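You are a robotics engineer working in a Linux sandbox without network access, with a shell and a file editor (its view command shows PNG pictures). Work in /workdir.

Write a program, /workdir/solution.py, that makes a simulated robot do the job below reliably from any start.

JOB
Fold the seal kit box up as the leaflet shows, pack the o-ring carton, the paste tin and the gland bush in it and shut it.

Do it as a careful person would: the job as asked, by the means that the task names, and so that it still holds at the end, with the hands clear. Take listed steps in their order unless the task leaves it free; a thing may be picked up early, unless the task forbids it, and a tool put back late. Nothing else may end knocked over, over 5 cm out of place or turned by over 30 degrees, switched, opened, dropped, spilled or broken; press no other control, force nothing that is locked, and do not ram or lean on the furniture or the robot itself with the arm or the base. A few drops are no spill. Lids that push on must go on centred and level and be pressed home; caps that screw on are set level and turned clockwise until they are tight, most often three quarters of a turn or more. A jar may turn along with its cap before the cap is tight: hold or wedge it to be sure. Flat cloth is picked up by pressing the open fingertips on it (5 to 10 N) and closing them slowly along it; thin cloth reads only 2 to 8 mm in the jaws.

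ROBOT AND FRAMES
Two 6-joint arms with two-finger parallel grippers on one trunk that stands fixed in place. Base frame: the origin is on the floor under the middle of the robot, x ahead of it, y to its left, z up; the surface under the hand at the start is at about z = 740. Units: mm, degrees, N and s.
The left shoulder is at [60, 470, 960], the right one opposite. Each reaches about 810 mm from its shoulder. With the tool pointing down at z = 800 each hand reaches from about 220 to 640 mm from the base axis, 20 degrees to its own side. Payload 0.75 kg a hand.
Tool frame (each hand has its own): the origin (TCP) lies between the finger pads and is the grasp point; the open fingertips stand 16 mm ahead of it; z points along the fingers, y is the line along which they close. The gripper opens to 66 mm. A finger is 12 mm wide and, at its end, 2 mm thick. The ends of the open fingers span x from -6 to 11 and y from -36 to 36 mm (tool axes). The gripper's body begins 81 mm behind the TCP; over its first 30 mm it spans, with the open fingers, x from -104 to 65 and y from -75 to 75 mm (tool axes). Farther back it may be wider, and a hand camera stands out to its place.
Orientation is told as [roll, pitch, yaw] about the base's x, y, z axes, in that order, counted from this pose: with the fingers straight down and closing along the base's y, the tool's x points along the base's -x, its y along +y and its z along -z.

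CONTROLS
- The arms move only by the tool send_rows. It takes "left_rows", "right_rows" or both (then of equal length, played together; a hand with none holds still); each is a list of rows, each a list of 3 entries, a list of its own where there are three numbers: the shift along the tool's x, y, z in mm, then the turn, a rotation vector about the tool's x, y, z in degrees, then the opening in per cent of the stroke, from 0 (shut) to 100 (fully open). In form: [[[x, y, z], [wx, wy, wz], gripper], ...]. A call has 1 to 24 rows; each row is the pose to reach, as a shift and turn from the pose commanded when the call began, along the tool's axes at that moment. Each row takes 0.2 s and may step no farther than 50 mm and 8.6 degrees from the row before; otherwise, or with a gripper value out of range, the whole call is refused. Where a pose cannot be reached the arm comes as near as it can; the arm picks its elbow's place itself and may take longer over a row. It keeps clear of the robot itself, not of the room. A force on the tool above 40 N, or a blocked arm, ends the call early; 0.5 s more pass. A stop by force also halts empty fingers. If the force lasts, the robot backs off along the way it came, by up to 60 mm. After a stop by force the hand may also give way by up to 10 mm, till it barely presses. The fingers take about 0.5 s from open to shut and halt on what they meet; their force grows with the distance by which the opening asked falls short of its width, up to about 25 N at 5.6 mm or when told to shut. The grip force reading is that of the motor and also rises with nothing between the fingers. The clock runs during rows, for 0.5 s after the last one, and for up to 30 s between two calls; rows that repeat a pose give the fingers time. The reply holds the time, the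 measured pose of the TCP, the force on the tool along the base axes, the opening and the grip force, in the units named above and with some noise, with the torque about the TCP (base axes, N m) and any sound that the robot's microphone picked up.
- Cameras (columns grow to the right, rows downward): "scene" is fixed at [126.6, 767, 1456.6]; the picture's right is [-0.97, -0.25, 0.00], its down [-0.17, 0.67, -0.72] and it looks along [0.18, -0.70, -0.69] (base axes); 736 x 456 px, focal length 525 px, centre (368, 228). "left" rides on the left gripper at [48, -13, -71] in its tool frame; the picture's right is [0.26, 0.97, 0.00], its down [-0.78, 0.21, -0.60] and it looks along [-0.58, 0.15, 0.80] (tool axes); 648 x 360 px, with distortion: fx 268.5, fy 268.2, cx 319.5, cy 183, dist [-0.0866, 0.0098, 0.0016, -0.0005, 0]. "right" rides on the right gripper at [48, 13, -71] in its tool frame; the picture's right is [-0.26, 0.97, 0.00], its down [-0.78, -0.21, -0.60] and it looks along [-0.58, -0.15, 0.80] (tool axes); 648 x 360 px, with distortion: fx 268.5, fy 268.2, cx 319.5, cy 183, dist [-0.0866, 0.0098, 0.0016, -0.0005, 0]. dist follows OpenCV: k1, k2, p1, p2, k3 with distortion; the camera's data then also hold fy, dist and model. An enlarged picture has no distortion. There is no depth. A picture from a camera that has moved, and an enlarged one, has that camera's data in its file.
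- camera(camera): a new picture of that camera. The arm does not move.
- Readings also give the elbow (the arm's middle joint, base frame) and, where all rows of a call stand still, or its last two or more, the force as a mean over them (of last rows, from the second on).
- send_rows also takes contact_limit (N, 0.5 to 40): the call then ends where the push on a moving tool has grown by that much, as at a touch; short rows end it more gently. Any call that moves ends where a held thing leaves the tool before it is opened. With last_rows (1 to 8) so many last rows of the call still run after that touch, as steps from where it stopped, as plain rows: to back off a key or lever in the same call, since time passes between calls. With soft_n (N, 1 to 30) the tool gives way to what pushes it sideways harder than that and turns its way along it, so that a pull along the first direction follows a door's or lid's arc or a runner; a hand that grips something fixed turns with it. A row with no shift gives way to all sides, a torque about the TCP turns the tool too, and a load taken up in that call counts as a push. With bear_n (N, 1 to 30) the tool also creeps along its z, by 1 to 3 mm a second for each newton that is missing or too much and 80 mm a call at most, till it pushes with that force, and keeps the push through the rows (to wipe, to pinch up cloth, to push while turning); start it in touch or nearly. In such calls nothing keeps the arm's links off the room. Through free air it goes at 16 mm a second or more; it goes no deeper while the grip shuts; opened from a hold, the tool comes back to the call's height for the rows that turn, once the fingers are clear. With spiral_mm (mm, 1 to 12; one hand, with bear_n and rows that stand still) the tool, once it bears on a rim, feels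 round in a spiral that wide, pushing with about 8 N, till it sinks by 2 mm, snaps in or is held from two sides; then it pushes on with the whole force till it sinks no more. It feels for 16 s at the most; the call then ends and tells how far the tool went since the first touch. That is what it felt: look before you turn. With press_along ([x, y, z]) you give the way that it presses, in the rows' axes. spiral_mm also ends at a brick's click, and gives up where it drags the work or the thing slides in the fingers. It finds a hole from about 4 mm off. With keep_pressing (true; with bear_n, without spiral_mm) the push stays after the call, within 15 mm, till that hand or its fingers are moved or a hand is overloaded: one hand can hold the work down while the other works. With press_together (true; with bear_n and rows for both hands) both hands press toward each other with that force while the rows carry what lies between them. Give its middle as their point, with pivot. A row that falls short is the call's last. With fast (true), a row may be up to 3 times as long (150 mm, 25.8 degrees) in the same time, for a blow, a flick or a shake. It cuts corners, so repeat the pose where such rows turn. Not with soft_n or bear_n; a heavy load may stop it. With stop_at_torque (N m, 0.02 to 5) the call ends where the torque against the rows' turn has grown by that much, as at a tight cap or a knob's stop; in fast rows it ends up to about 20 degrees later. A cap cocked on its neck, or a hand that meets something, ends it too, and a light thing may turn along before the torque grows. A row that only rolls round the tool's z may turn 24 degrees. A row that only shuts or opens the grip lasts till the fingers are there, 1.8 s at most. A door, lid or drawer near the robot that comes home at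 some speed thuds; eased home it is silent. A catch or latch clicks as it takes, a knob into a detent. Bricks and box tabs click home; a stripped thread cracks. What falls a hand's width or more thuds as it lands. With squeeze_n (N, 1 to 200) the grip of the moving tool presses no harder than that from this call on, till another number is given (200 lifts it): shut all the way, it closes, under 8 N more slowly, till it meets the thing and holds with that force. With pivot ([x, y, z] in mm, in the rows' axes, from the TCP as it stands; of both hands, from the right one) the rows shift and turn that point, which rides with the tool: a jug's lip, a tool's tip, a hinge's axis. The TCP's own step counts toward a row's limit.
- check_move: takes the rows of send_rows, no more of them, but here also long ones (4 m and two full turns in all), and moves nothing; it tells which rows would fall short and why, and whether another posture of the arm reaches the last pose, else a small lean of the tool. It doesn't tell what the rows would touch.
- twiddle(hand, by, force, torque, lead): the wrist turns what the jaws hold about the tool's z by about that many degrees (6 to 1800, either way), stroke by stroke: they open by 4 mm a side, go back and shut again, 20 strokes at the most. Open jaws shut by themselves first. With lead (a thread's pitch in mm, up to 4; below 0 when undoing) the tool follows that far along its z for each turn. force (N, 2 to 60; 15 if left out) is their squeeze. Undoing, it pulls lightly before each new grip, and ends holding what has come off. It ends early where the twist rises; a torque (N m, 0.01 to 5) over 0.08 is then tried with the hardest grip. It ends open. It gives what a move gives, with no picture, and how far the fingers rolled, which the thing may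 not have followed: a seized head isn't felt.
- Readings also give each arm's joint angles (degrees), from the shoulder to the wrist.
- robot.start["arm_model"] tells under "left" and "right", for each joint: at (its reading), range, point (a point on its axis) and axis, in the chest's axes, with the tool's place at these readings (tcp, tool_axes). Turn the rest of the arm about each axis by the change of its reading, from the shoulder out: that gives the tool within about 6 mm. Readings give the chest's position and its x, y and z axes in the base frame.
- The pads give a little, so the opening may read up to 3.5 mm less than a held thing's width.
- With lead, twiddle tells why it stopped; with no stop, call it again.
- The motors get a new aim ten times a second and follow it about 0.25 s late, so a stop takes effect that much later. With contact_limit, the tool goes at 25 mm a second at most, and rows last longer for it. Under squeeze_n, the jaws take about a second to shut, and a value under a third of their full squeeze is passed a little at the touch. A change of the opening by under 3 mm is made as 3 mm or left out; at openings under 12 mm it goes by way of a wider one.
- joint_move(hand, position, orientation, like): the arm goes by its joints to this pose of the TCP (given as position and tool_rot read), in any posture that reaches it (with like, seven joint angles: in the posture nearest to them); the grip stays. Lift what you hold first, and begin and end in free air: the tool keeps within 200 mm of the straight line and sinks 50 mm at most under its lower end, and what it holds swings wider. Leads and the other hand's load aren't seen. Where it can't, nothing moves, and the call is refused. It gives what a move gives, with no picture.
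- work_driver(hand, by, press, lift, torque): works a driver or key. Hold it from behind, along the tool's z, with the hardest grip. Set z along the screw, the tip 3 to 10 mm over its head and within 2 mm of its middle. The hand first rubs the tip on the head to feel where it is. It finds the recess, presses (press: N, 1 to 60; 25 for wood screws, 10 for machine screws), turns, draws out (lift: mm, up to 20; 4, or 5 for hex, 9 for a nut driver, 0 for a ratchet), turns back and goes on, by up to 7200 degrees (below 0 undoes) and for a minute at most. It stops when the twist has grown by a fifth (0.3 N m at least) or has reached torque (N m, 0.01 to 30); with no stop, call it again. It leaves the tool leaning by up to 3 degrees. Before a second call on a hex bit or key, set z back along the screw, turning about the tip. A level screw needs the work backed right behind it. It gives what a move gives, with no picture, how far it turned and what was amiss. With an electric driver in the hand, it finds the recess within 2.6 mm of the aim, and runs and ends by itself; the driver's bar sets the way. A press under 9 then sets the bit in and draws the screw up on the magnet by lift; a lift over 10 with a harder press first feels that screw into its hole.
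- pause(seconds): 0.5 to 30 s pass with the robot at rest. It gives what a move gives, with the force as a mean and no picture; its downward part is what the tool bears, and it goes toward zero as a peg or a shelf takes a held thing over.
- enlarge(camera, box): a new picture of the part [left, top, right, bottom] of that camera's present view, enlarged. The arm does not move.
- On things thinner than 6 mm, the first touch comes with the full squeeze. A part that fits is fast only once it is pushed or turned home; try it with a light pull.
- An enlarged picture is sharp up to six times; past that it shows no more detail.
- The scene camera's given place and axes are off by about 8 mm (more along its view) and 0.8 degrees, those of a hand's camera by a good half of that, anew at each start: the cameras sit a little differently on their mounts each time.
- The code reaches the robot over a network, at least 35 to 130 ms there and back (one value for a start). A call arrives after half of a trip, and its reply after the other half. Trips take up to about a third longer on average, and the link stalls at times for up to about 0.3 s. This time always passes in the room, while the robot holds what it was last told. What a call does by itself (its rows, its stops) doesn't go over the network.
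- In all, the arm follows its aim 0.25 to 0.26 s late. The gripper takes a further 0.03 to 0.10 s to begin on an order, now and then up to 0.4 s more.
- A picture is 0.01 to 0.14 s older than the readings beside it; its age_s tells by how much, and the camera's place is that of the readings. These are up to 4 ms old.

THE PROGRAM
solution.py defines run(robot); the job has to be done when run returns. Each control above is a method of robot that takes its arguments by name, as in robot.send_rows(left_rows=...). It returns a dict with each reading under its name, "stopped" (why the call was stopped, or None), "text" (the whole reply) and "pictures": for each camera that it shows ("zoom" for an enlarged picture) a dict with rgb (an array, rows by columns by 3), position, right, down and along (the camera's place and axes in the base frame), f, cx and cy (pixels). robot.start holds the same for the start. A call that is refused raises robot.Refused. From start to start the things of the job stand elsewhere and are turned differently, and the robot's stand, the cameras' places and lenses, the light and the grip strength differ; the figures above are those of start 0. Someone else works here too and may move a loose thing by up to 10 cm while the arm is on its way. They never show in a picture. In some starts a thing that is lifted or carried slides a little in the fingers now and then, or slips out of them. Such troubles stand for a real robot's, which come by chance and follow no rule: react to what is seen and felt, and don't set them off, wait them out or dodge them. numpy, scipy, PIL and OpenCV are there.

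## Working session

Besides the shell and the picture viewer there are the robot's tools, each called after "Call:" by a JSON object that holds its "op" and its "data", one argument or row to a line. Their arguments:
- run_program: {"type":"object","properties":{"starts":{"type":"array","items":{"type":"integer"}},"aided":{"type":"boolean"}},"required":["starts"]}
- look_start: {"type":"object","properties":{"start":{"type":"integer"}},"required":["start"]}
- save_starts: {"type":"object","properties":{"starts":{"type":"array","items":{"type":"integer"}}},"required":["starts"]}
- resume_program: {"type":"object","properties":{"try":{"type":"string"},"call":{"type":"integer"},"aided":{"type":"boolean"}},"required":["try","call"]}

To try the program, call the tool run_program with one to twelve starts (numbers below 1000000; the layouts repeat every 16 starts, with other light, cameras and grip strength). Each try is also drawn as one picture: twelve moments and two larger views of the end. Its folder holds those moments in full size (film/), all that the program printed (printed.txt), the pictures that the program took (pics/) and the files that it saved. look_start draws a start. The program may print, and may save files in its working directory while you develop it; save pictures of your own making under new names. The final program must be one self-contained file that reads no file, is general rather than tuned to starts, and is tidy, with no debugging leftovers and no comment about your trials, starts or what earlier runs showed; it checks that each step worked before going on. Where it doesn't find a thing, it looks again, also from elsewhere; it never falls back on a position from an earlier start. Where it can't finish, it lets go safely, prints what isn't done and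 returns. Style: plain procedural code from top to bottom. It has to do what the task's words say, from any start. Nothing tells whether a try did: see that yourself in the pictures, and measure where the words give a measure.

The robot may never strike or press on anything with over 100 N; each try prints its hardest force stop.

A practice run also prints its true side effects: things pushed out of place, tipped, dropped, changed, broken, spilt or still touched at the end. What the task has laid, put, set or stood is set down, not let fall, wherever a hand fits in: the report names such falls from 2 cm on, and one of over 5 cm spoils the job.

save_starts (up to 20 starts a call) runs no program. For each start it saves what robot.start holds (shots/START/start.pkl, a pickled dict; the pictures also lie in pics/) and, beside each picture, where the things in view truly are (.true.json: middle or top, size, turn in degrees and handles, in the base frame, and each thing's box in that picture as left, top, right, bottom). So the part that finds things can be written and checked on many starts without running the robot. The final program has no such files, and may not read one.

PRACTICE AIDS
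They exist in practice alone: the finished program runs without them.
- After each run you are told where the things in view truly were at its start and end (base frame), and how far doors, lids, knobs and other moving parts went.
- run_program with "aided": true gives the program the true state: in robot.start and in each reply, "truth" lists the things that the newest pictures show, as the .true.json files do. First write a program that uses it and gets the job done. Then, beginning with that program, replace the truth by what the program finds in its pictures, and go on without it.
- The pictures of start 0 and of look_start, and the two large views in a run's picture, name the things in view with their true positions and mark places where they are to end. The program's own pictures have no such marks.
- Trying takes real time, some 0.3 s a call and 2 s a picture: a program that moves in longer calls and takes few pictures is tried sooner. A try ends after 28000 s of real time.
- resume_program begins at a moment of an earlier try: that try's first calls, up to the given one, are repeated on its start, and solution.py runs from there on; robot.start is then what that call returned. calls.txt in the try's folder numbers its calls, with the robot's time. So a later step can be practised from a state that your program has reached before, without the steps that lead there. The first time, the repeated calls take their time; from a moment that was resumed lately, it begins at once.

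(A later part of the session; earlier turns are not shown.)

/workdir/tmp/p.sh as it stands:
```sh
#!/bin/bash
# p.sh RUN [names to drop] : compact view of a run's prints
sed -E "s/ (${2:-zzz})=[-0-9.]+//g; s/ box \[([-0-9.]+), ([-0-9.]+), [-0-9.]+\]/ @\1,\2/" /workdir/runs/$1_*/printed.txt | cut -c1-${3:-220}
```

```bash
cd /workdir; tmp/p.sh 051 'nearB|farB|nearF|farF' | head -24
```

```text
far pinch: width 1.8 depth 14 front=49.4 inner=20.5 near=88.7 far=87.6 top=1.4 @361.0,103.0 0.0 t0
look 229 box [345.2  60.9] 19.8 {'near': 88.7, 'near front ear': 88.7, 'far front ear': 88.7, 'near back ear': 88.2, 'front': 48.7, 'inner': 20.4, 'far': 87.5, 'far back ear': 88.2}
MARK placed3 call 229
#238 over r at [  2.9 -83.3  72.1] err [ 2.9 -5.4 -0.3] F [-8.8 -6.   1.9] w 33.8 | front=86.9 inner=20.4 near=88.7 far=87.5 top=1.5 @345.0,62.0 20.0 t0
MARK over call 238
#239 f6 r at [  2.3 -76.5  70.1] err [ 2.3 -2.  -1.4] F [-3.3 -5.9  3. ] w 33.5 | front=90.5 inner=26.3 near=88.7 far=87.5 top=6.6 @345.0,62.0 20.0 t0
#240 f9 r at [  2.  -72.5  67.8] err [ 2.  -2.5 -1.2] F [-6.5 -9.   8.9] w 33.8 | front=90.6 inner=38.1 near=88.7 far=87.5 top=13.8 @344.0,62.0 20.0 t0
#241 f11 r at [  2.5 -68.7  63.9] err [ 2.5 -2.4 -1.7] F [-4.  -7.4 10.3] w 34.1 | front=90.5 inner=42.1 near=88.7 far=87.5 top=30.4 @344.0,62.0 20.0 t0
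#242 f12 r at [  2.3 -66.1  58.7] err [ 2.3 -2.5 -2.6] F [-0.8 -4.  10.8] w 34.3 | front=90.5 inner=40.9 near=88.7 far=87.6 top=53.4 @344.0,62.0 20.0 t0
#243 f13 r at [ -0.7 -62.   50.4] err [-0.7 -0.1 -6.3] F [ 0.8 -1.1  6.5] w 34.5 | front=87.7 inner=38.4 near=88.7 far=88.7 top=80.1 @344.0,62.0 20.0 t0
#244 f14 r at [ -5.8 -60.   41. ] err [ -5.8   1.6 -10.8] F [1.2 1.  7.5] w 34.6 | front=87.3 inner=45.4 near=89.5 far=89.5 top=89.0 @344.0,62.0 20.0 t0
stopped: stopped in row 3 (right hand): the held thing left the tool; the commanded pose is now the measured one
#245 down r at [ -6.4 -72.6  30.2] err [0. 0. 0.] F [1.3 0.9 0.4] w 21.7 | front=88.6 inner=54.2 near=90.0 far=90.0 top=97.0 @344.0,62.0 20.0 t0
#246 down r at [ -3.2 -72.6  27.2] err [-3.2 -1.6 -2.5] F [-9.9 -6.3  8.7] w 19.2 | front=88.8 inner=62.1 near=90.0 far=90.0 top=97.2 @345.0,63.0 20.0 t0
#247 down r at [ -0.7 -71.   25.2] err [-0.7  0.6  2.1] F [-10.4  -6.5  10.4] w 19.2 | front=88.8 inner=62.2 near=90.0 far=90.0 top=97.2 @346.0,64.0 21.0 t0
#248 down r at [  0.6 -70.4  24.7] err [0.6 3.1 6.7] F [-9.9 -8.4 11.2] w 19.5 | front=88.8 inner=62.6 near=90.0 far=90.0 top=96.9 @347.0,65.0 21.0 t0
#249 clamp r at [  1.3 -70.   25.2] err [1.3 3.5 7.2] F [4.5 3.1 1. ] w 19.2 | front=88.8 inner=64.1 near=90.0 far=90.0 top=95.8 @347.0,65.0 21.0 t0
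MARK clamp call 249
look 253 box [347.3  60.2] 20.5 {'near': 90.0, 'near front ear': 89.0, 'far front ear': 88.8, 'near back ear': 88.1, 'front': 51.9, 'top': 55.8, 'inner': 34.5, 'far': 88.9, 'far back ear': 88.1}
MARK rolled call 253
  snap 254 front=51.9 inner=34.5 near=90.0 far=88.9 top=55.8 @347.0,60.0 21.0 t0
```

```bash
cd /workdir; ls dev tmp | head -100; wc -l dev/*.py | tail -50; cat dev/a_base.py
```

```text
dev:
a_base.py
b_room.py
c_box.py
e1.py
e2.py
e3.py
e_hold.py
f_fold.py
fake.py
g_ears.py
h_front.py
kin.py
lib0.py
mk.py
plot.py
vis.py
x1.py
x10.py
x11.py
x12.py
x13.py
x14.py
x15.py
x16.py
x17.py
x18.py
x19.py
x2.py
x20.py
x21.py
x22.py
x23.py
x24.py
x25.py
x26.py
x27.py
x28.py
x29.py
x3.py
x4.py
x5.py
x6.py
x7.py
x8.py
x9.py
z_dev.py

tmp:
a.png
b.png
cal.pkl
cal1.py
cal2.py
cal3.py
cal4.py
cal5.py
cal_12_left.png
cal_12_right.png
cal_8_left.png
cal_8_right.png
fm.py
fr.py
gr.py
lay.py
leaf0.png
leaf1.png
lg.py
log.pkl
marks.pkl
p.sh
rect.png
rect.py
rect2.py
reg.py
s5.py
scenes0.png
scenes1.png
scenes2.png
scenes3.png
st.py
sv.py
sv2.py
sv3.py
t.py
top.py
top2.py
w1.py
w2.py
  266 dev/a_base.py
  126 dev/b_room.py
   64 dev/c_box.py
   12 dev/e1.py
   28 dev/e2.py
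   14 dev/e3.py
   57 dev/e_hold.py
  183 dev/f_fold.py
   39 dev/fake.py
   58 dev/g_ears.py
  129 dev/h_front.py
   58 dev/kin.py
   57 dev/lib0.py
    8 dev/mk.py
   13 dev/plot.py
   81 dev/vis.py
   27 dev/x1.py
   23 dev/x10.py
   33 dev/x11.py
   29 dev/x12.py
   33 dev/x13.py
   10 dev/x14.py
   26 dev/x15.py
   28 dev/x16.py
   38 dev/x17.py
    7 dev/x18.py
   22 dev/x19.py
   25 dev/x2.py
   13 dev/x20.py
    6 dev/x21.py
    9 dev/x22.py
   11 dev/x23.py
    9 dev/x24.py
   17 dev/x25.py
    6 dev/x26.py
   13 dev/x27.py
    6 dev/x28.py
   24 dev/x29.py
   26 dev/x3.py
   13 dev/x4.py
    6 dev/x5.py
   27 dev/x6.py
   29 dev/x7.py
   20 dev/x8.py
   19 dev/x9.py
   92 dev/z_dev.py
 1840 total
import numpy as np
import cv2
from scipy.ndimage import map_coordinates
from scipy.spatial.transform import Rotation

HANDS = ("left", "right")
SIDE = {"left": -1.0, "right": 1.0}
OTHER = {"left": "right", "right": "left"}
TABLE = 740.0
R0 = np.diag([-1.0, 1.0, -1.0])
S = {}          # all that the program knows at the moment


class Failed(Exception):
    """A step could not be done."""


# ---------------------------------------------------------------- geometry

def unit(v):
    v = np.asarray(v, float)
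    return v / np.linalg.norm(v)


def sin(a):
    return np.sin(np.radians(a))


def cos(a):
    return np.cos(np.radians(a))


def rx(a):
    return np.array([[1, 0, 0], [0, cos(a), -sin(a)], [0, sin(a), cos(a)]])


def ry(a):
    return np.array([[cos(a), 0, sin(a)], [0, 1, 0], [-sin(a), 0, cos(a)]])


def rz(a):
    return np.array([[cos(a), -sin(a), 0], [sin(a), cos(a), 0], [0, 0, 1]])


def rv(v):
    """Rotation matrix of a rotation vector in degrees."""
    return cv2.Rodrigues(np.radians(np.asarray(v, float)))[0]


def vr(R):
    return Rotation.from_matrix(R).as_rotvec(degrees=True)


def pose(p, R=np.eye(3)):
    T = np.eye(4)
    T[:3, :3], T[:3, 3] = R, p
    return T


def inv(T):
    return pose(-T[:3, :3].T @ T[:3, 3], T[:3, :3].T)


def tf(T, P):
    return np.asarray(P, float) @ T[:3, :3].T + T[:3, 3]


def delta(x):
    return pose(x[:3], rv(x[3:6]))


def blend(A, B, s):
    return pose(A[:3, 3] * (1 - s) + B[:3, 3] * s, A[:3, :3] @ rv(vr(A[:3, :3].T @ B[:3, :3]) * s))


def apart(A, B):
    """Distance and angle between two poses."""
    c = (np.trace(A[:3, :3].T @ B[:3, :3]) - 1) / 2
    return np.linalg.norm(A[:3, 3] - B[:3, 3]), np.degrees(np.arccos(np.clip(c, -1, 1)))


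def lean(bearing, tilt, roll=0.0):
    """Tool whose wrist leans toward the bearing; at roll 0 the hand camera is on the under side."""
    return rz(bearing) @ ry(tilt) @ rz(180 + roll) @ R0


# ---------------------------------------------------------------- the arms

TOOL = np.array([[0, 0, 1.0], [0, 1, 0], [-1, 0, 0]])
UPPER, FORE, HAND = np.hypot(60, 300), 300.0, 199.8
LIMITS = np.array([[-175, 175], [-104, 70], [2, 178], [-175, 175], [-105, 126], [-175, 175.0]])
FRICTION = np.array([0.24, 0.62, 0.5, 0.2, 0.15, 0.25])     # degrees by which a joint trails its aim
SOFTNESS = np.array([0.78, 0.24, 0.255, 1.11, 0.715, 1.1])      # degrees by which it gives to 1 N m
NONE = np.zeros(3)


def chain(h, q):
    """Tool pose, and a point and the axis of every joint."""
    s = SIDE[h]
    shoulder = np.array([60, -470 * s, 960.0])
    R1 = rz(s * q[0])
    elbow = shoulder + R1 @ ry(q[1]) @ [60, 0, 300]
    R3 = R1 @ ry(q[1] + q[2] - 90)
    wrist = elbow + R3[:, 0] * FORE
    R4 = R3 @ rx(s * q[3])
    R6 = R4 @ ry(q[4]) @ rx(s * q[5])
    points = np.array([shoulder, shoulder, elbow, wrist, wrist, wrist])
    axes = np.array([[0, 0, s], R1[:, 1], R1[:, 1], s * R3[:, 0], R4[:, 1], s * R6[:, 0]])
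    return pose(wrist + R6[:, 0] * HAND, R6 @ TOOL), points, axes


def fk(h, q):
    return chain(h, q)[0]


def ik(h, T, near=None):
    """Joint angles for a tool pose, with the wrist nearest to a given posture; None if out of reach."""
    s = SIDE[h]
    d = T[:3, 3] - T[:3, 2] * HAND - [60, -470 * s, 960]
    L = np.linalg.norm(d)
    if not 100 < L < UPPER + FORE - 0.05:
        return None
    q0 = s * np.degrees(np.arctan2(d[1], d[0]))
    up = np.degrees(np.arctan2(np.hypot(d[0], d[1]), d[2]) - np.arccos((UPPER**2 + L * L - FORE**2) / (2 * UPPER * L)))
    q1 = up - np.degrees(np.arctan2(60, 300))
    q2 = up + 180 - np.degrees(np.arccos((UPPER**2 + FORE**2 - L * L) / (2 * UPPER * FORE))) - q1
    M = (rz(s * q0) @ ry(q1 + q2 - 90)).T @ T[:3, :3] @ TOOL.T
    a, b, c = np.degrees([np.arctan2(M[1, 0], -M[2, 0]), np.arccos(np.clip(M[0, 0], -1, 1)), np.arctan2(M[0, 1], M[0, 2])])
    both = (np.array([[q0, q1, q2, s * a, b, s * c], [q0, q1, q2, s * a + 180, -b, s * c + 180]]) + 180) % 360 - 180
    if near is None:
        return both[0]
    return both[np.abs(both - near)[:, 3:5].sum(1).argmin()]


def sag(h, q):
    """Degrees by which each joint gives under the arm's own weight."""
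    T, points, axes = chain(h, q)
    torque = np.zeros(6)
    for last, at, kg in ((1, points[1] + 0.65 * (points[2] - points[1]), 0.8),
                         (2, points[2] + 0.55 * (points[3] - points[2]), 0.75),
                         (5, tf(T, [-8, 0, -125]), 0.75)):
        r = at - points[:last + 1]
        torque[:last + 1] += 0.0062 * kg * (r[:, 0] * axes[:last + 1, 1] - r[:, 1] * axes[:last + 1, 0])
    return torque * SOFTNESS


def strain(h, q, push):
    """Degrees by which each joint has to be sent past its place for the fingertips to push with a force (and torque)."""
    T, points, axes = chain(h, q)
    torque = np.cross(tf(T, [4, 0, 16]) - points, push[:3]) / 1000 + (push[3:] if len(push) > 3 else 0)
    return (torque * axes).sum(1) * SOFTNESS


def read_pose(h, reply):
    return pose(reply[h + "_position"], Rotation.from_euler("xyz", reply[h + "_tool_rot"], degrees=True).as_matrix() @ R0)


def take_readings(reply):
    for h in HANDS:
        rough = np.delete(np.array(reply[h + "_joint angles"], float), 2)
        q = ik(h, read_pose(h, reply), rough)
        S[h]["q"] = rough if q is None else q
        S[h]["width"] = reply[h + "_width"]
        S[h]["force"] = np.array(reply[h + "_contact_force"], float)


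def here(h):
    """Where the tool truly is."""
    return fk(h, S[h]["q"] + S[h]["offset"])


def aimed(h):
    """Where the tool was last sent."""
    return fk(h, S[h]["aim"])


def begin(robot):
    S["robot"] = robot
    for h in HANDS:
        S[h] = {"offset": np.zeros(6)}
    take_readings(robot.start)
    for h in HANDS:
        rebase(h)
        S[h]["grip"] = min(100.0, S[h]["width"] / 0.66)


def rebase(h):
    """Work out the pose that the motors were told from the pose where the free arm has come to rest."""
    arm = S[h]
    arm.update(told=fk(h, arm["q"] - sag(h, arm["q"])), aim=arm["q"] + arm["offset"], drag=np.zeros(6), past=np.zeros(6),
               push=NONE, trim=NONE)


def play(paths, **options):
    """Run rows, given for each hand as (true joint angles, opening, push); sag and friction are made up for."""
    n = max(len(p) for p in paths.values())
    steps = {h: [(S[h]["told"], S[h]["grip"])] for h in paths}
    for i in range(n):
        told = {}
        for h, path in paths.items():
            arm = S[h]
            q, grip, push = path[min(i, len(path) - 1)]
            past = strain(h, q, push)
            arm["drag"] = np.clip(arm["drag"] + (q + past - arm["aim"] - arm["past"]) / (0.3 * FRICTION), -1, 1)
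            arm.update(aim=q, grip=grip, push=push, past=past)
            told[h] = pose(arm["trim"]) @ fk(h, q + past - arm["offset"] - sag(h, q) + FRICTION * arm["drag"])
        gaps = np.array([apart(steps[h][-1][0], told[h]) for h in paths])
        parts = int((gaps / [45, 8.4]).max()) + 1
        for h in paths:
            steps[h] += [(blend(steps[h][-1][0], told[h], (k + 1) / parts), S[h]["grip"]) for k in range(parts)]
    for first in range(0, len(steps[h]) - 1, 24):
        rows = {}
        for h in paths:
            start = inv(steps[h][first][0])
            moves = [(start @ T, grip) for T, grip in steps[h][first + 1:first + 25]]
            rows[h + "_rows"] = [[T[:3, 3].tolist(), vr(T[:3, :3]).tolist(), float(grip)] for T, grip in moves]
            S[h]["told"] = steps[h][first + len(moves)][0]
        reply = S["robot"].send_rows(**rows, **options)
        take_readings(reply)
        if reply["stopped"]:
            print("stopped:", reply["stopped"])
            for h in HANDS:
                rebase(h)
            return False
    return True


def through(h, poses, grip=None, step=12.0, start=None, push=NONE):
    """Rows along straight lines through the poses."""
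    grip = S[h]["grip"] if grip is None else grip
    q = S[h]["aim"] if start is None else start
    A, rows = fk(h, q), []
    for B in poses:
        far, turn = apart(A, B)
        n = int(max(1, np.ceil(far / step), np.ceil(turn / 5.5)))
        for i in range(n):
            q = ik(h, blend(A, B, (i + 1) / n), q)
            if q is None:
                raise Failed(f"the {h} hand cannot reach where it has to go")
            rows.append((q, grip, np.asarray(push, float)))
        A = B
    return rows


def swing(h, postures, grip=None):
    """Rows along straight lines in joint space through the postures."""
    grip = S[h]["grip"] if grip is None else grip
    a, rows = S[h]["aim"], []
    for b in postures:
        Ts = [fk(h, a + (b - a) * s) for s in np.linspace(0, 1, 13)]
        most = max(max(far / 32, turn / 6.3) for far, turn in map(apart, Ts, Ts[1:]))
        n = int(max(1, np.ceil(12 * most)))
        rows += [(a + (b - a) * (i + 1) / n, grip, NONE) for i in range(n)]
        a = b
    return rows


def settle(h):
    """Make up, till the next move through free air, for what the free hand has come to rest off its aim."""
    arm, target = S[h], S[h]["aim"]
    for within in (2.0, 3.0, 3.0):
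        miss = here(h)[:3, 3] - fk(h, target)[:3, 3]
        if np.linalg.norm(miss) < within:
            return
        arm.update(trim=arm["trim"] - 0.85 * miss, aim=(target + arm["q"] + arm["offset"]) / 2)
        play({h: [(target, arm["grip"], NONE)] * 3})
```

```bash
cd /workdir; cat dev/b_room.py dev/c_box.py
```

```text
# ---------------------------------------------------------------- keeping clear

def block(lo, hi, T=np.eye(4), spacing=30.0):
    """A cuboid: the inverse of its pose, its half sizes and points along its edges."""
    lo, hi = np.minimum(lo, hi).astype(float), np.maximum(lo, hi).astype(float)
    ticks = [np.linspace(a, b, int(np.ceil((b - a) / spacing)) + 1) for a, b in zip(lo, hi)]
    grid = np.stack(np.meshgrid(*ticks), -1).reshape(-1, 3)
    edge = ((grid == lo) | (grid == hi)).sum(1) >= 2
    return inv(T @ pose((lo + hi) / 2))[None], (hi - lo)[None] / 2, tf(T, grid[edge])


def join(*shapes):
    return tuple(np.concatenate(part) for part in zip(*shapes))


def moved(T, shape):
    return shape[0] @ inv(T), shape[1], tf(T, shape[2])


def distance(points, shape):
    """Least distance of the points from the shape; below zero if one lies inside."""
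    d = np.abs(points @ shape[0][:, :3, :3].transpose(0, 2, 1) + shape[0][:, None, :3, 3]) - shape[1][:, None]
    deepest = np.maximum(np.maximum(d[..., 0], d[..., 1]), d[..., 2]).min()
    d = np.maximum(d, 0)
    return deepest if deepest < 0 else np.sqrt(np.einsum("ijk,ijk->ij", d, d).min())


def gap(a, b):
    return min(distance(a[2], b), distance(b[2], a))


PALM = join(block([-20, -77, -100], [28, 77, -73]), block([-33, -33, -135], [33, 33, -100]),
            block([-107, -27, -141], [-33, 27, -103]), block([28, -25, -92], [70, 25, -70]),
            block([-42, -42, -240], [42, 42, -135], spacing=55))
FINGER = join(block([-24, 0, -73], [32, 27, -40]), block([-13, 0, -40], [22, 20, -15]),
              block([-5, 0, -15], [14, 11, 3]), block([-1, 0, 3], [10, 5, 16]))
FOREARM = block([30, -38, -38], [300, 38, 38], spacing=45)
PLATFORM = block([-300, -700, 700], [170, 700, 833], spacing=2000)


def hand_shape(width):
    mirror = pose([9, -width / 2, 0], rz(180))
    return join(PALM, moved(pose([0, width / 2, 0]), FINGER), moved(mirror, FINGER))


def arm_shape(h, q, hand):
    T, points, axes = chain(h, q)
    along = unit(points[3] - points[2])
    forearm = pose(points[2], np.column_stack([along, axes[2], np.cross(along, axes[2])]))
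    return join(moved(T, hand), moved(forearm, FOREARM))


def other_arm(h):
    o = OTHER[h]
    return arm_shape(o, S[o]["aim"], hand_shape(S[o]["width"]))


def joint_room(h, q):
    """Degrees left to the nearest end of a joint, to a straight wrist or to a straight elbow."""
    q = q - S[h]["offset"]
    return min((q - LIMITS[:, 0]).min(), (LIMITS[:, 1] - q).min(), q[4] - 10, q[2] - 18)


def room(h, q, hand, things=()):
    """Millimetres by which an arm keeps clear of the robot, the furniture and other things, beyond a margin."""
    arm = arm_shape(h, q, hand)
    as_read = tf(fk(h, q - S[h]["offset"]), hand[2])
    least = min(distance(as_read, PLATFORM) - 8, distance(arm[2], PLATFORM) - 5, arm[2][:len(PALM[2]), 2].min() - TABLE - 10)
    for shape, margin in (*S["fixtures"], *things):
        least = min(least, gap(arm, shape) - margin)
    return least


def postures(h, poses, width, things=()):
    """Joint angles for a run of poses; None if one is out of reach or not clear."""
    qs = [ik(h, T) for T in poses]
    if any(q is None or joint_room(h, q) < 3 for q in qs) or any(np.abs(a - b).max() > 120 for a, b in zip(qs, qs[1:])):
        return None
    hand = hand_shape(width)
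    return qs if all(room(h, q, hand, things) >= 0 for q in qs) else None


def route(h, goal, hand, things):
    """Postures by which the arm gets to the goal without touching anything."""
    start = S[h]["aim"]
    ends = [min(0.0, room(h, q, hand, things)) - 1.5 for q in (start, goal)]

    def free(a, b):
        n = int(np.abs((b - a) * [8, 8, 7, 3, 4, 2]).max() / 14) + 2
        least = min(ends[0] if a is start else 0, ends[1] if b is goal else 0)
        order = sorted(np.arange(1, n) / n, key=lambda s: (s * 4) % 1)
        return all(room(h, a + (b - a) * s, hand, things) >= least for s in order)

    def ways_out(q):
        T = fk(h, q)
        toward = unit(np.r_[[60, -470 * SIDE[h]] - T[:2, 3], 0])
        shifts = [d * v for d in (35, 70, 120, 180) for v in ([0, 0, 1.0], -T[:3, 2], [0, 0, 1] + 0.6 * toward) @ np.eye(3)]
        found = [ik(h, pose(shift) @ T) for shift in shifts]
        return [w for w in found if w is not None and joint_room(h, w) > 2 and room(h, w, hand, things) >= 0]

    if free(start, goal):
        return [goal]
    outs = [start] + [w for w in ways_out(start) if free(start, w)]
    ins = [goal] + [w for w in ways_out(goal) if free(w, goal)]
    for _, a, b in sorted(((i + j, a, b) for i, a in enumerate(outs) for j, b in enumerate(ins)), key=lambda t: t[0])[1:]:
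        if free(a, b):
            return [w for w in (a, b) if w is not start and w is not goal] + [goal]
    rng = np.random.default_rng(0)
    for _ in range(150):
        a, b = outs[rng.integers(len(outs))], ins[rng.integers(len(ins))]
        via = (a + b) / 2 + [0, -15, -15, 0, 0, 0] + rng.normal(0, [15, 15, 20, 20, 20, 30])
        if joint_room(h, via) > 2 and room(h, via, hand, things) >= 0 and free(a, via) and free(via, b):
            return [w for w in (a, via, b) if w is not start and w is not goal] + [goal]
    raise Failed(f"the {h} hand finds no free way")


def go(h, goal, grip=None, things=None):
    """Move an arm through free air to a posture."""
    grip = S[h]["grip"] if grip is None else grip
    things = surroundings(h) if things is None else things
    way = route(h, goal, hand_shape(max(S[h]["width"], grip * 0.66)), things)
    S[h]["trim"] = NONE
    if not play({h: swing(h, way, grip)}):
        raise Failed(f"the {h} hand met something on its way")


# ---------------------------------------------------------------- the box
# Its frame: the middle of the floor's under side; x (u) away from the robot, y (v) toward the lid.

def both_halves(half):
    return half + [(-u, v) for u, v in half[::-1]]


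def make_panels():
    """For each panel: the panel that it hangs on, a point and the axis of its crease, and its outline."""
    panels = {"floor": (None, (0, 0), (1, 0), both_halves([(86.5, -81.5), (86.5, 81.6)])),
              "front": ("floor", (0, -81.5), (-1, 0), both_halves([(88.4, -132.5), (88.4, -85), (86.5, -81.5)])),
              "top": ("front", (0, -132.5), (-1, 0), both_halves([(83.8, -139.4), (84, -132.5)])),
              "inner": ("top", (0, -139.4), (-1, 0), both_halves([(80.2, -190.6), (83.8, -139.4)])),
              "back": ("floor", (0, 81.6), (1, 0), both_halves([(86.3, 81.6), (86.3, 132.4)])),
              "lid": ("back", (0, 132.4), (1, 0), both_halves([(82.3, 132.4), (82.3, 286)])),
              "flap": ("lid", (0, 286), (1, 0), both_halves([(76.9, 286), (65.4, 328.8)]))}
    for name, s in (("far", 1), ("near", -1)):
        for key, parent, point, axis, outline in (
                (name, "floor", (86.5 * s, 0), (0, -s), [(86.5, -79.5), (137.5, -79.5), (137.5, 79.5), (86.5, 79.5)]),
                (name + " front ear", name, (0, -78.3), (-1, 0), [(89.7, -140), (125.2, -140), (135.6, -119.5), (135.6, -78.3), (89.7, -78.3)]),
                (name + " back ear", name, (0, 78.3), (1, 0), [(89.7, 78.3), (135.5, 78.3), (135.5, 116.5), (125.2, 136.6), (89.7, 136.6)]),
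                (name + " wing", "lid", (81.6 * s, 0), (0, -s),
                 [(81.6, 139.4), (91, 141), (98.6, 146.2), (107, 155), (115, 168), (124.6, 186.4), (124.6, 262.2), (81.6, 280)])):
            panels[key] = (parent, point, axis, [(s * u, v) for u, v in outline[::s]])
    return panels


PANELS = make_panels()
CARD = 3.0
ITEMS = {"o-ring carton": (70, 50, 20), "paste tin": (47, 47, 19), "gland bush": (42, 42, 20)}
SLABS = {k: block([*np.min(p[3], 0), 0], [*np.max(p[3], 0), CARD]) for k, p in PANELS.items()}


def panel_poses(box, angles):
    poses = {None: box}
    for key, (parent, point, axis, _) in PANELS.items():
        R, p = rv(np.r_[axis, 0] * angles.get(key, 0.0)), np.r_[point, CARD / 2]
        poses[key] = poses[parent] @ pose(p - R @ p, R)
    return poses


def box_shape(without=(), standing=False):
    """The box as it stands now; with standing, only the panels that rise from the table."""
    poses = panel_poses(S["box"], S["angles"])
    slabs = [moved(poses[k], SLABS[k]) for k in PANELS if not k.startswith(tuple(without))]
    slabs = [s for s in slabs if not standing or s[2][:, 2].max() > TABLE + 12]
    return [join(*slabs)] if slabs else []


def item_shapes(without=None):
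    return [block([-ITEMS[k][0] / 2, -ITEMS[k][1] / 2, 0], [ITEMS[k][0] / 2, ITEMS[k][1] / 2, ITEMS[k][2]], T)
            for k, T in S["items"].items() if k != without]


def surroundings(h):
    """All that a hand has to keep clear of on its way, with a margin for each."""
    return [(other_arm(h), 20)] + [(s, 10) for s in box_shape() + item_shapes()]


def neighbours(h, without=()):
    """All that a hand has to keep clear of while it works on some panels."""
    return [(other_arm(h), 12)] + [(s, 2) for s in box_shape(without, True)] + [(s, 4) for s in item_shapes()]
```

```bash
cd /workdir; cat dev/e_hold.py dev/f_fold.py
```

```text
# ---------------------------------------------------------------- fingertips

TIP = np.array([4.5, 0, 17.0])
UP = np.array([0, 0, 1.0])


def tip_at(point, R):
    return pose(point - R @ TIP, R)


def raised(T, by):
    return pose(UP * by) @ T


def homeward(h, point):
    """Bearing from a point to a hand's shoulder."""
    return np.degrees(np.arctan2(-470 * SIDE[h] - point[1], 60 - point[0]))


def swept(h, qs, width):
    hand = hand_shape(width)
    return [(arm_shape(h, q, hand), 12) for q in qs]


def plan_holder(h, spots, things):
    """Postures above and on the card, for holding it down on the table with both fingertips."""
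    things = [(s, 3) for s in box_shape(standing=True) + item_shapes()] + things
    for tilt in (20, 30, 38):
        for spot in spots:
            point = tf(S["box"], [*spot, CARD + 1.3 + 5 * sin(tilt)])
            for swing in (0, 25, -25, 50, -50):
                for roll in (0, 180):
                    T = tip_at(point, lean(homeward(h, point) + swing, tilt, roll))
                    qs = postures(h, [T, T @ pose([0, 0, -35])], 40, things)
                    if qs:
                        return qs[::-1]
    return None


def hold_down(h, qs, force=22.0):
    go(h, qs[0], 40 / 0.66)
    settle(h)
    rows = through(h, [fk(h, qs[1])], step=8)
    play({h: rows + [(qs[1], S[h]["grip"], -UP * f) for f in np.linspace(3, force, 4)]})


def lift_off(h):
    T = aimed(h)
    play({h: [(S[h]["aim"], S[h]["grip"], S[h]["push"] * k) for k in (0.6, 0.2)] + through(h, [T @ pose([0, 0, -35])])})


def park(h):
    """Take a hand out of the other one's way."""
    spot = np.array([300, -260 * SIDE[h], 1010])
    go(h, ik(h, tip_at(spot, lean(homeward(h, spot), 15))))


# ---------------------------------------------------------------- folding a flap with one hand

# For each flap: its width, and places along its crease where the fingers can take it.
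FLAPS = {"far": (51, (10, 35, -15, 60, -40, -62)), "near": (51, (10, 35, -15, 60, -40, -62)),
         "far wing": (43, (222, 202, 246)), "near wing": (43, (222, 202, 246)),
         "flap": (42.8, (0, 25, -25, 48, -48)), "inner": (51.2, (0, -18, 18, -73, 73))}
SKIN = 2.3          # height over a surface at which a fingertip's model point lies when the finger touches


def crease_frame(key, spot):
    """On the table under a crease; x points along the flat flap, z up."""
    _, point, axis, _ = PANELS[key]
    return S["box"] @ pose([*(point + np.abs(axis) * spot), 0], rz(np.degrees(np.arctan2(axis[0], -axis[1]))))


def jaw(K, point, tilt, hold, finger, width, depth=0.0):
    """Pose astride a crease, tilted inward, with the outer (1) or inner (-1) pad at a point, depth over its tip."""
    side, cant = hold
    R = ry(-tilt) @ rx(cant) @ lean(0, 0, 90 * side)
    low = 4.5 + 4.5 * np.clip(cant / 12, -1, 1) * -side
    return K @ pose(point - R @ [low, finger * side * width / 2, 16 - depth], R)


def pad_push(T, force, hold, finger, width):
    """The push of one fingertip, as a force and a torque between the two."""
    return np.r_[force, np.cross(T[:3, :3] @ [0, finger * hold[0] * width / 2, 0], force) / 1000]


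def choose_hold(key, poses, width, hands=HANDS):
    """The first hand, place and way of holding with which all the poses are in reach and clear."""
    yielding = (key, "far front ear", "near front ear") if key == "inner" else (key,)
    things = {h: neighbours(h, yielding) for h in hands}
    for cant in (0, 14, -14, 26, -26):
        for h in hands:
            for spot in FLAPS[key][1]:
                K = crease_frame(key, spot)
                for hold in ((1, cant), (-1, cant)):
                    qs = postures(h, poses(K, hold), width, things[h])
                    if qs:
                        return h, K, hold, qs
    return None


def plan_stroke(key):
    width = FLAPS[key][0] + 10.5

    def poses(K, hold):
        return [jaw(K, [-3.5, 0, z], t, (hold[0], hold[1] * max(t, 0) / 45), -1, width)
                for z, t in ((32, -3), (5, -3), (5, 9), (5, 21), (5, 33), (5, 45), (36, 45))]
    return choose_hold(key, poses, width)


def edge_stroke(key):
    """Lift a flat flap: one fingertip holds the card down at the crease, the other takes the edge up by friction."""
    h, K, hold, qs = with_room(lambda: plan_stroke(key))
    span = FLAPS[key][0] + 3.5
    wide, loose = span + 7, span - 16

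    def row(tilt, width, opening, force, z=CARD + SKIN):
        inside = np.interp(tilt, [10, 25], [3.5, 0.5])
        T = jaw(K, [-inside, 0, z], tilt, (hold[0], hold[1] * max(tilt, 0) / 45), -1, width)
        return ik(h, T), opening / 0.66, pad_push(T, np.array([0, 0, -force]), hold, -1, width)

    go(h, qs[0], wide / 0.66)
    play({h: [row(-3, wide, wide, 0, z) for z in (22, 13, 13)]})
    settle(h)
    play({h: [row(-3, wide, wide, f, z) for f, z in ((0, 9), (2, 5.3), (8, 5.3), (18, 5.3))]})
    play({h: [row(-3, w, loose, 18) for w in np.linspace(wide, span, 5)] + [row(-3, span, loose, 18)] * 2 +
         [row(t, np.interp(t, [10, 25], [span, span - 6]), loose, np.interp(t, [15, 35], [18, 10]))
          for t in np.linspace(-3, 45, 15)[1:]]}, squeeze_n=12)
    held = max(S[h]["width"], span - 9)
    print(key, h, hold, "stroke: width", S[h]["width"], tr())
    play({h: [row(45, held + w, held + 9, 6) for w in (0, 2, 6, 9)] + [row(45, held + 9, held + 9, 0, z) for z in (9, 20, 36)]})
    return h


def pinch_pose(K, key, hold, angle, tilt, depth, width):
    """Pose with the outer pad on the edge of a flap that stands at an angle."""
    return jaw(K, ry(-angle) @ [FLAPS[key][0], 0, -1.5] + [0, 0, 1.5], tilt, hold, 1, width, depth)


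def pinch_plan(key, turn_to=None):
    """How to get the fingers round a flap's edge, and, if asked, to turn it over from there."""
    angle = S["angles"][key]
    tilt = max(-9.0, angle - 90) if angle > 30 or turn_to else -9.0
    depth = min(14.0, (FLAPS[key][0] * sin(angle) - 3.5) / cos(tilt) - 1)
    slack = 3 + depth * np.tan(np.radians(90 - angle + tilt))

    def poses(K, hold):
        T = pinch_pose(K, key, hold, angle, tilt, depth, slack)
        turned = [pinch_pose(K, key, hold, a, a - 90, depth, 3) for a in np.linspace(85, turn_to or 85, 5)]
        return [T @ pose([0, 0, -30]), T] + (turned if turn_to else [])
    found = choose_hold(key, poses, slack + 16)
    return found and (*found, tilt, depth, slack)


def pinch(key, turn_to=None):
    """Take a flap by its faces; as the fingers shut, it comes upright between them."""
    h, K, hold, qs, tilt, depth, slack = with_room(lambda: pinch_plan(key, turn_to))
    angle, T = S["angles"][key], fk(h, qs[1])
    go(h, qs[0], (slack + 16) / 0.66)
    play({h: through(h, [T @ pose([0, 0, -depth - 6])], step=8)})
    settle(h)
    play({h: through(h, [T], step=6)})
    rows = [(qs[1], max(0, slack - 4) / 0.66, NONE)] * 2
    for a in np.arange(angle + 7, 90 + tilt + 7, 7):
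        a = min(a, 90 + tilt)
        width = 3 + depth * np.tan(np.radians(90 - a + tilt))
        T = pose([0, 0, 1.5]) @ pinch_pose(K, key, hold, a, tilt, depth, width)
        rows.append((ik(h, T), max(0, width - 10) / 0.66, NONE))
    play({h: rows + [(rows[-1][0], 0, NONE)] * 3}, squeeze_n=200)
    print(key, "pinch: width", S[h]["width"], "depth", round(depth), tr())
    return h, K, hold, 90 + tilt, depth


def let_go(h, opening=30.0):
    T = aimed(h)
    play({h: [(S[h]["aim"], opening / 0.66, NONE)] * 3 + through(h, [T @ pose([0, 0, -35])], opening / 0.66)})


def overfold(key, peak, seconds):
    """Turn a flap over in the fingers, press it on down till its crease sets, and ease it back."""
    h, K, hold, angle, depth = pinch(key, 133)
    thin = S[h]["width"]

    def turn(a, b):
        poses = [pose([0, 0, 1]) @ pinch_pose(K, key, hold, c, c - 90, depth, 3) for c in np.linspace(a, b, 10)[1:]]
        return [(ik(h, T), 0, NONE) for T in poses]

    def press(a, force):
        tilt = np.interp(a, [133, 147, 165], [43, 39, 33])
        point = ry(-a) @ [FLAPS[key][0] - depth, 0, -1.5] + [0, 0, 1.5]
        return ik(h, jaw(K, point, tilt, hold, 1, 3 + depth * sin(a - 90 - tilt))), 0, -UP * force

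    if 0.8 < thin < 9:
        play({h: turn(angle, 133) + [press(135, 5), press(136, 10)]})
        force, waited = 16.0, 0
        for _ in range(20):
            play({h: [press(peak, force)] * 2}, squeeze_n=10)
            along = (inv(K) @ here(h))[:3, 2]
            short = peak - 90 - np.degrees(np.arctan2(along[0], -along[2]) + np.arctan2(S[h]["width"] - thin + 0.5, depth))
            print("pressed", round(force, 1), S[h]["width"], round(peak - short, 1), S[h]["force"], tr())
            if waited >= seconds:
                break
            if short < 1.5 or force > 26:
                force -= 5 * (waited == 0)
                waited += 3
                take_readings(S["robot"].pause(seconds=1 if waited == 3 else 2.5))
            force = np.clip(force + np.clip(1.2 * short, -4, 3), 2, 28)
        for row in (press(142, force / 2), press(137, 1), turn(134, 133)[-1]):
            play({h: [row] * 2})
        play({h: turn(133, 93)}, squeeze_n=200)
    let_go(h)
    return h


def start_crease(key):
    for _ in range(5):
        if S["angles"].get(key, 0) > 16:
            return
        look(edge_stroke(key), key)
    raise Failed(f"the {key} panel does not come up")


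def drag(target, key):
    """Move the box to a new place on the table by one of its walls."""
    h, K, hold, angle, depth = pinch(key)
    grasp, start = inv(S["box"]) @ pose([0, 0, 1]) @ aimed(h), S["box"]
    far, turn = apart(start, target)
    n = int(max(far / 10, turn / 3)) + 1
    play({h: [(ik(h, blend(start, target, (i + 1) / n) @ grasp), 0, NONE) for i in range(n)]})
    S["box"] = target
    let_go(h)
    look(h, key)


def with_room(plan):
    found = plan()
    if not found:
        raise Failed("no room")
    return found
```

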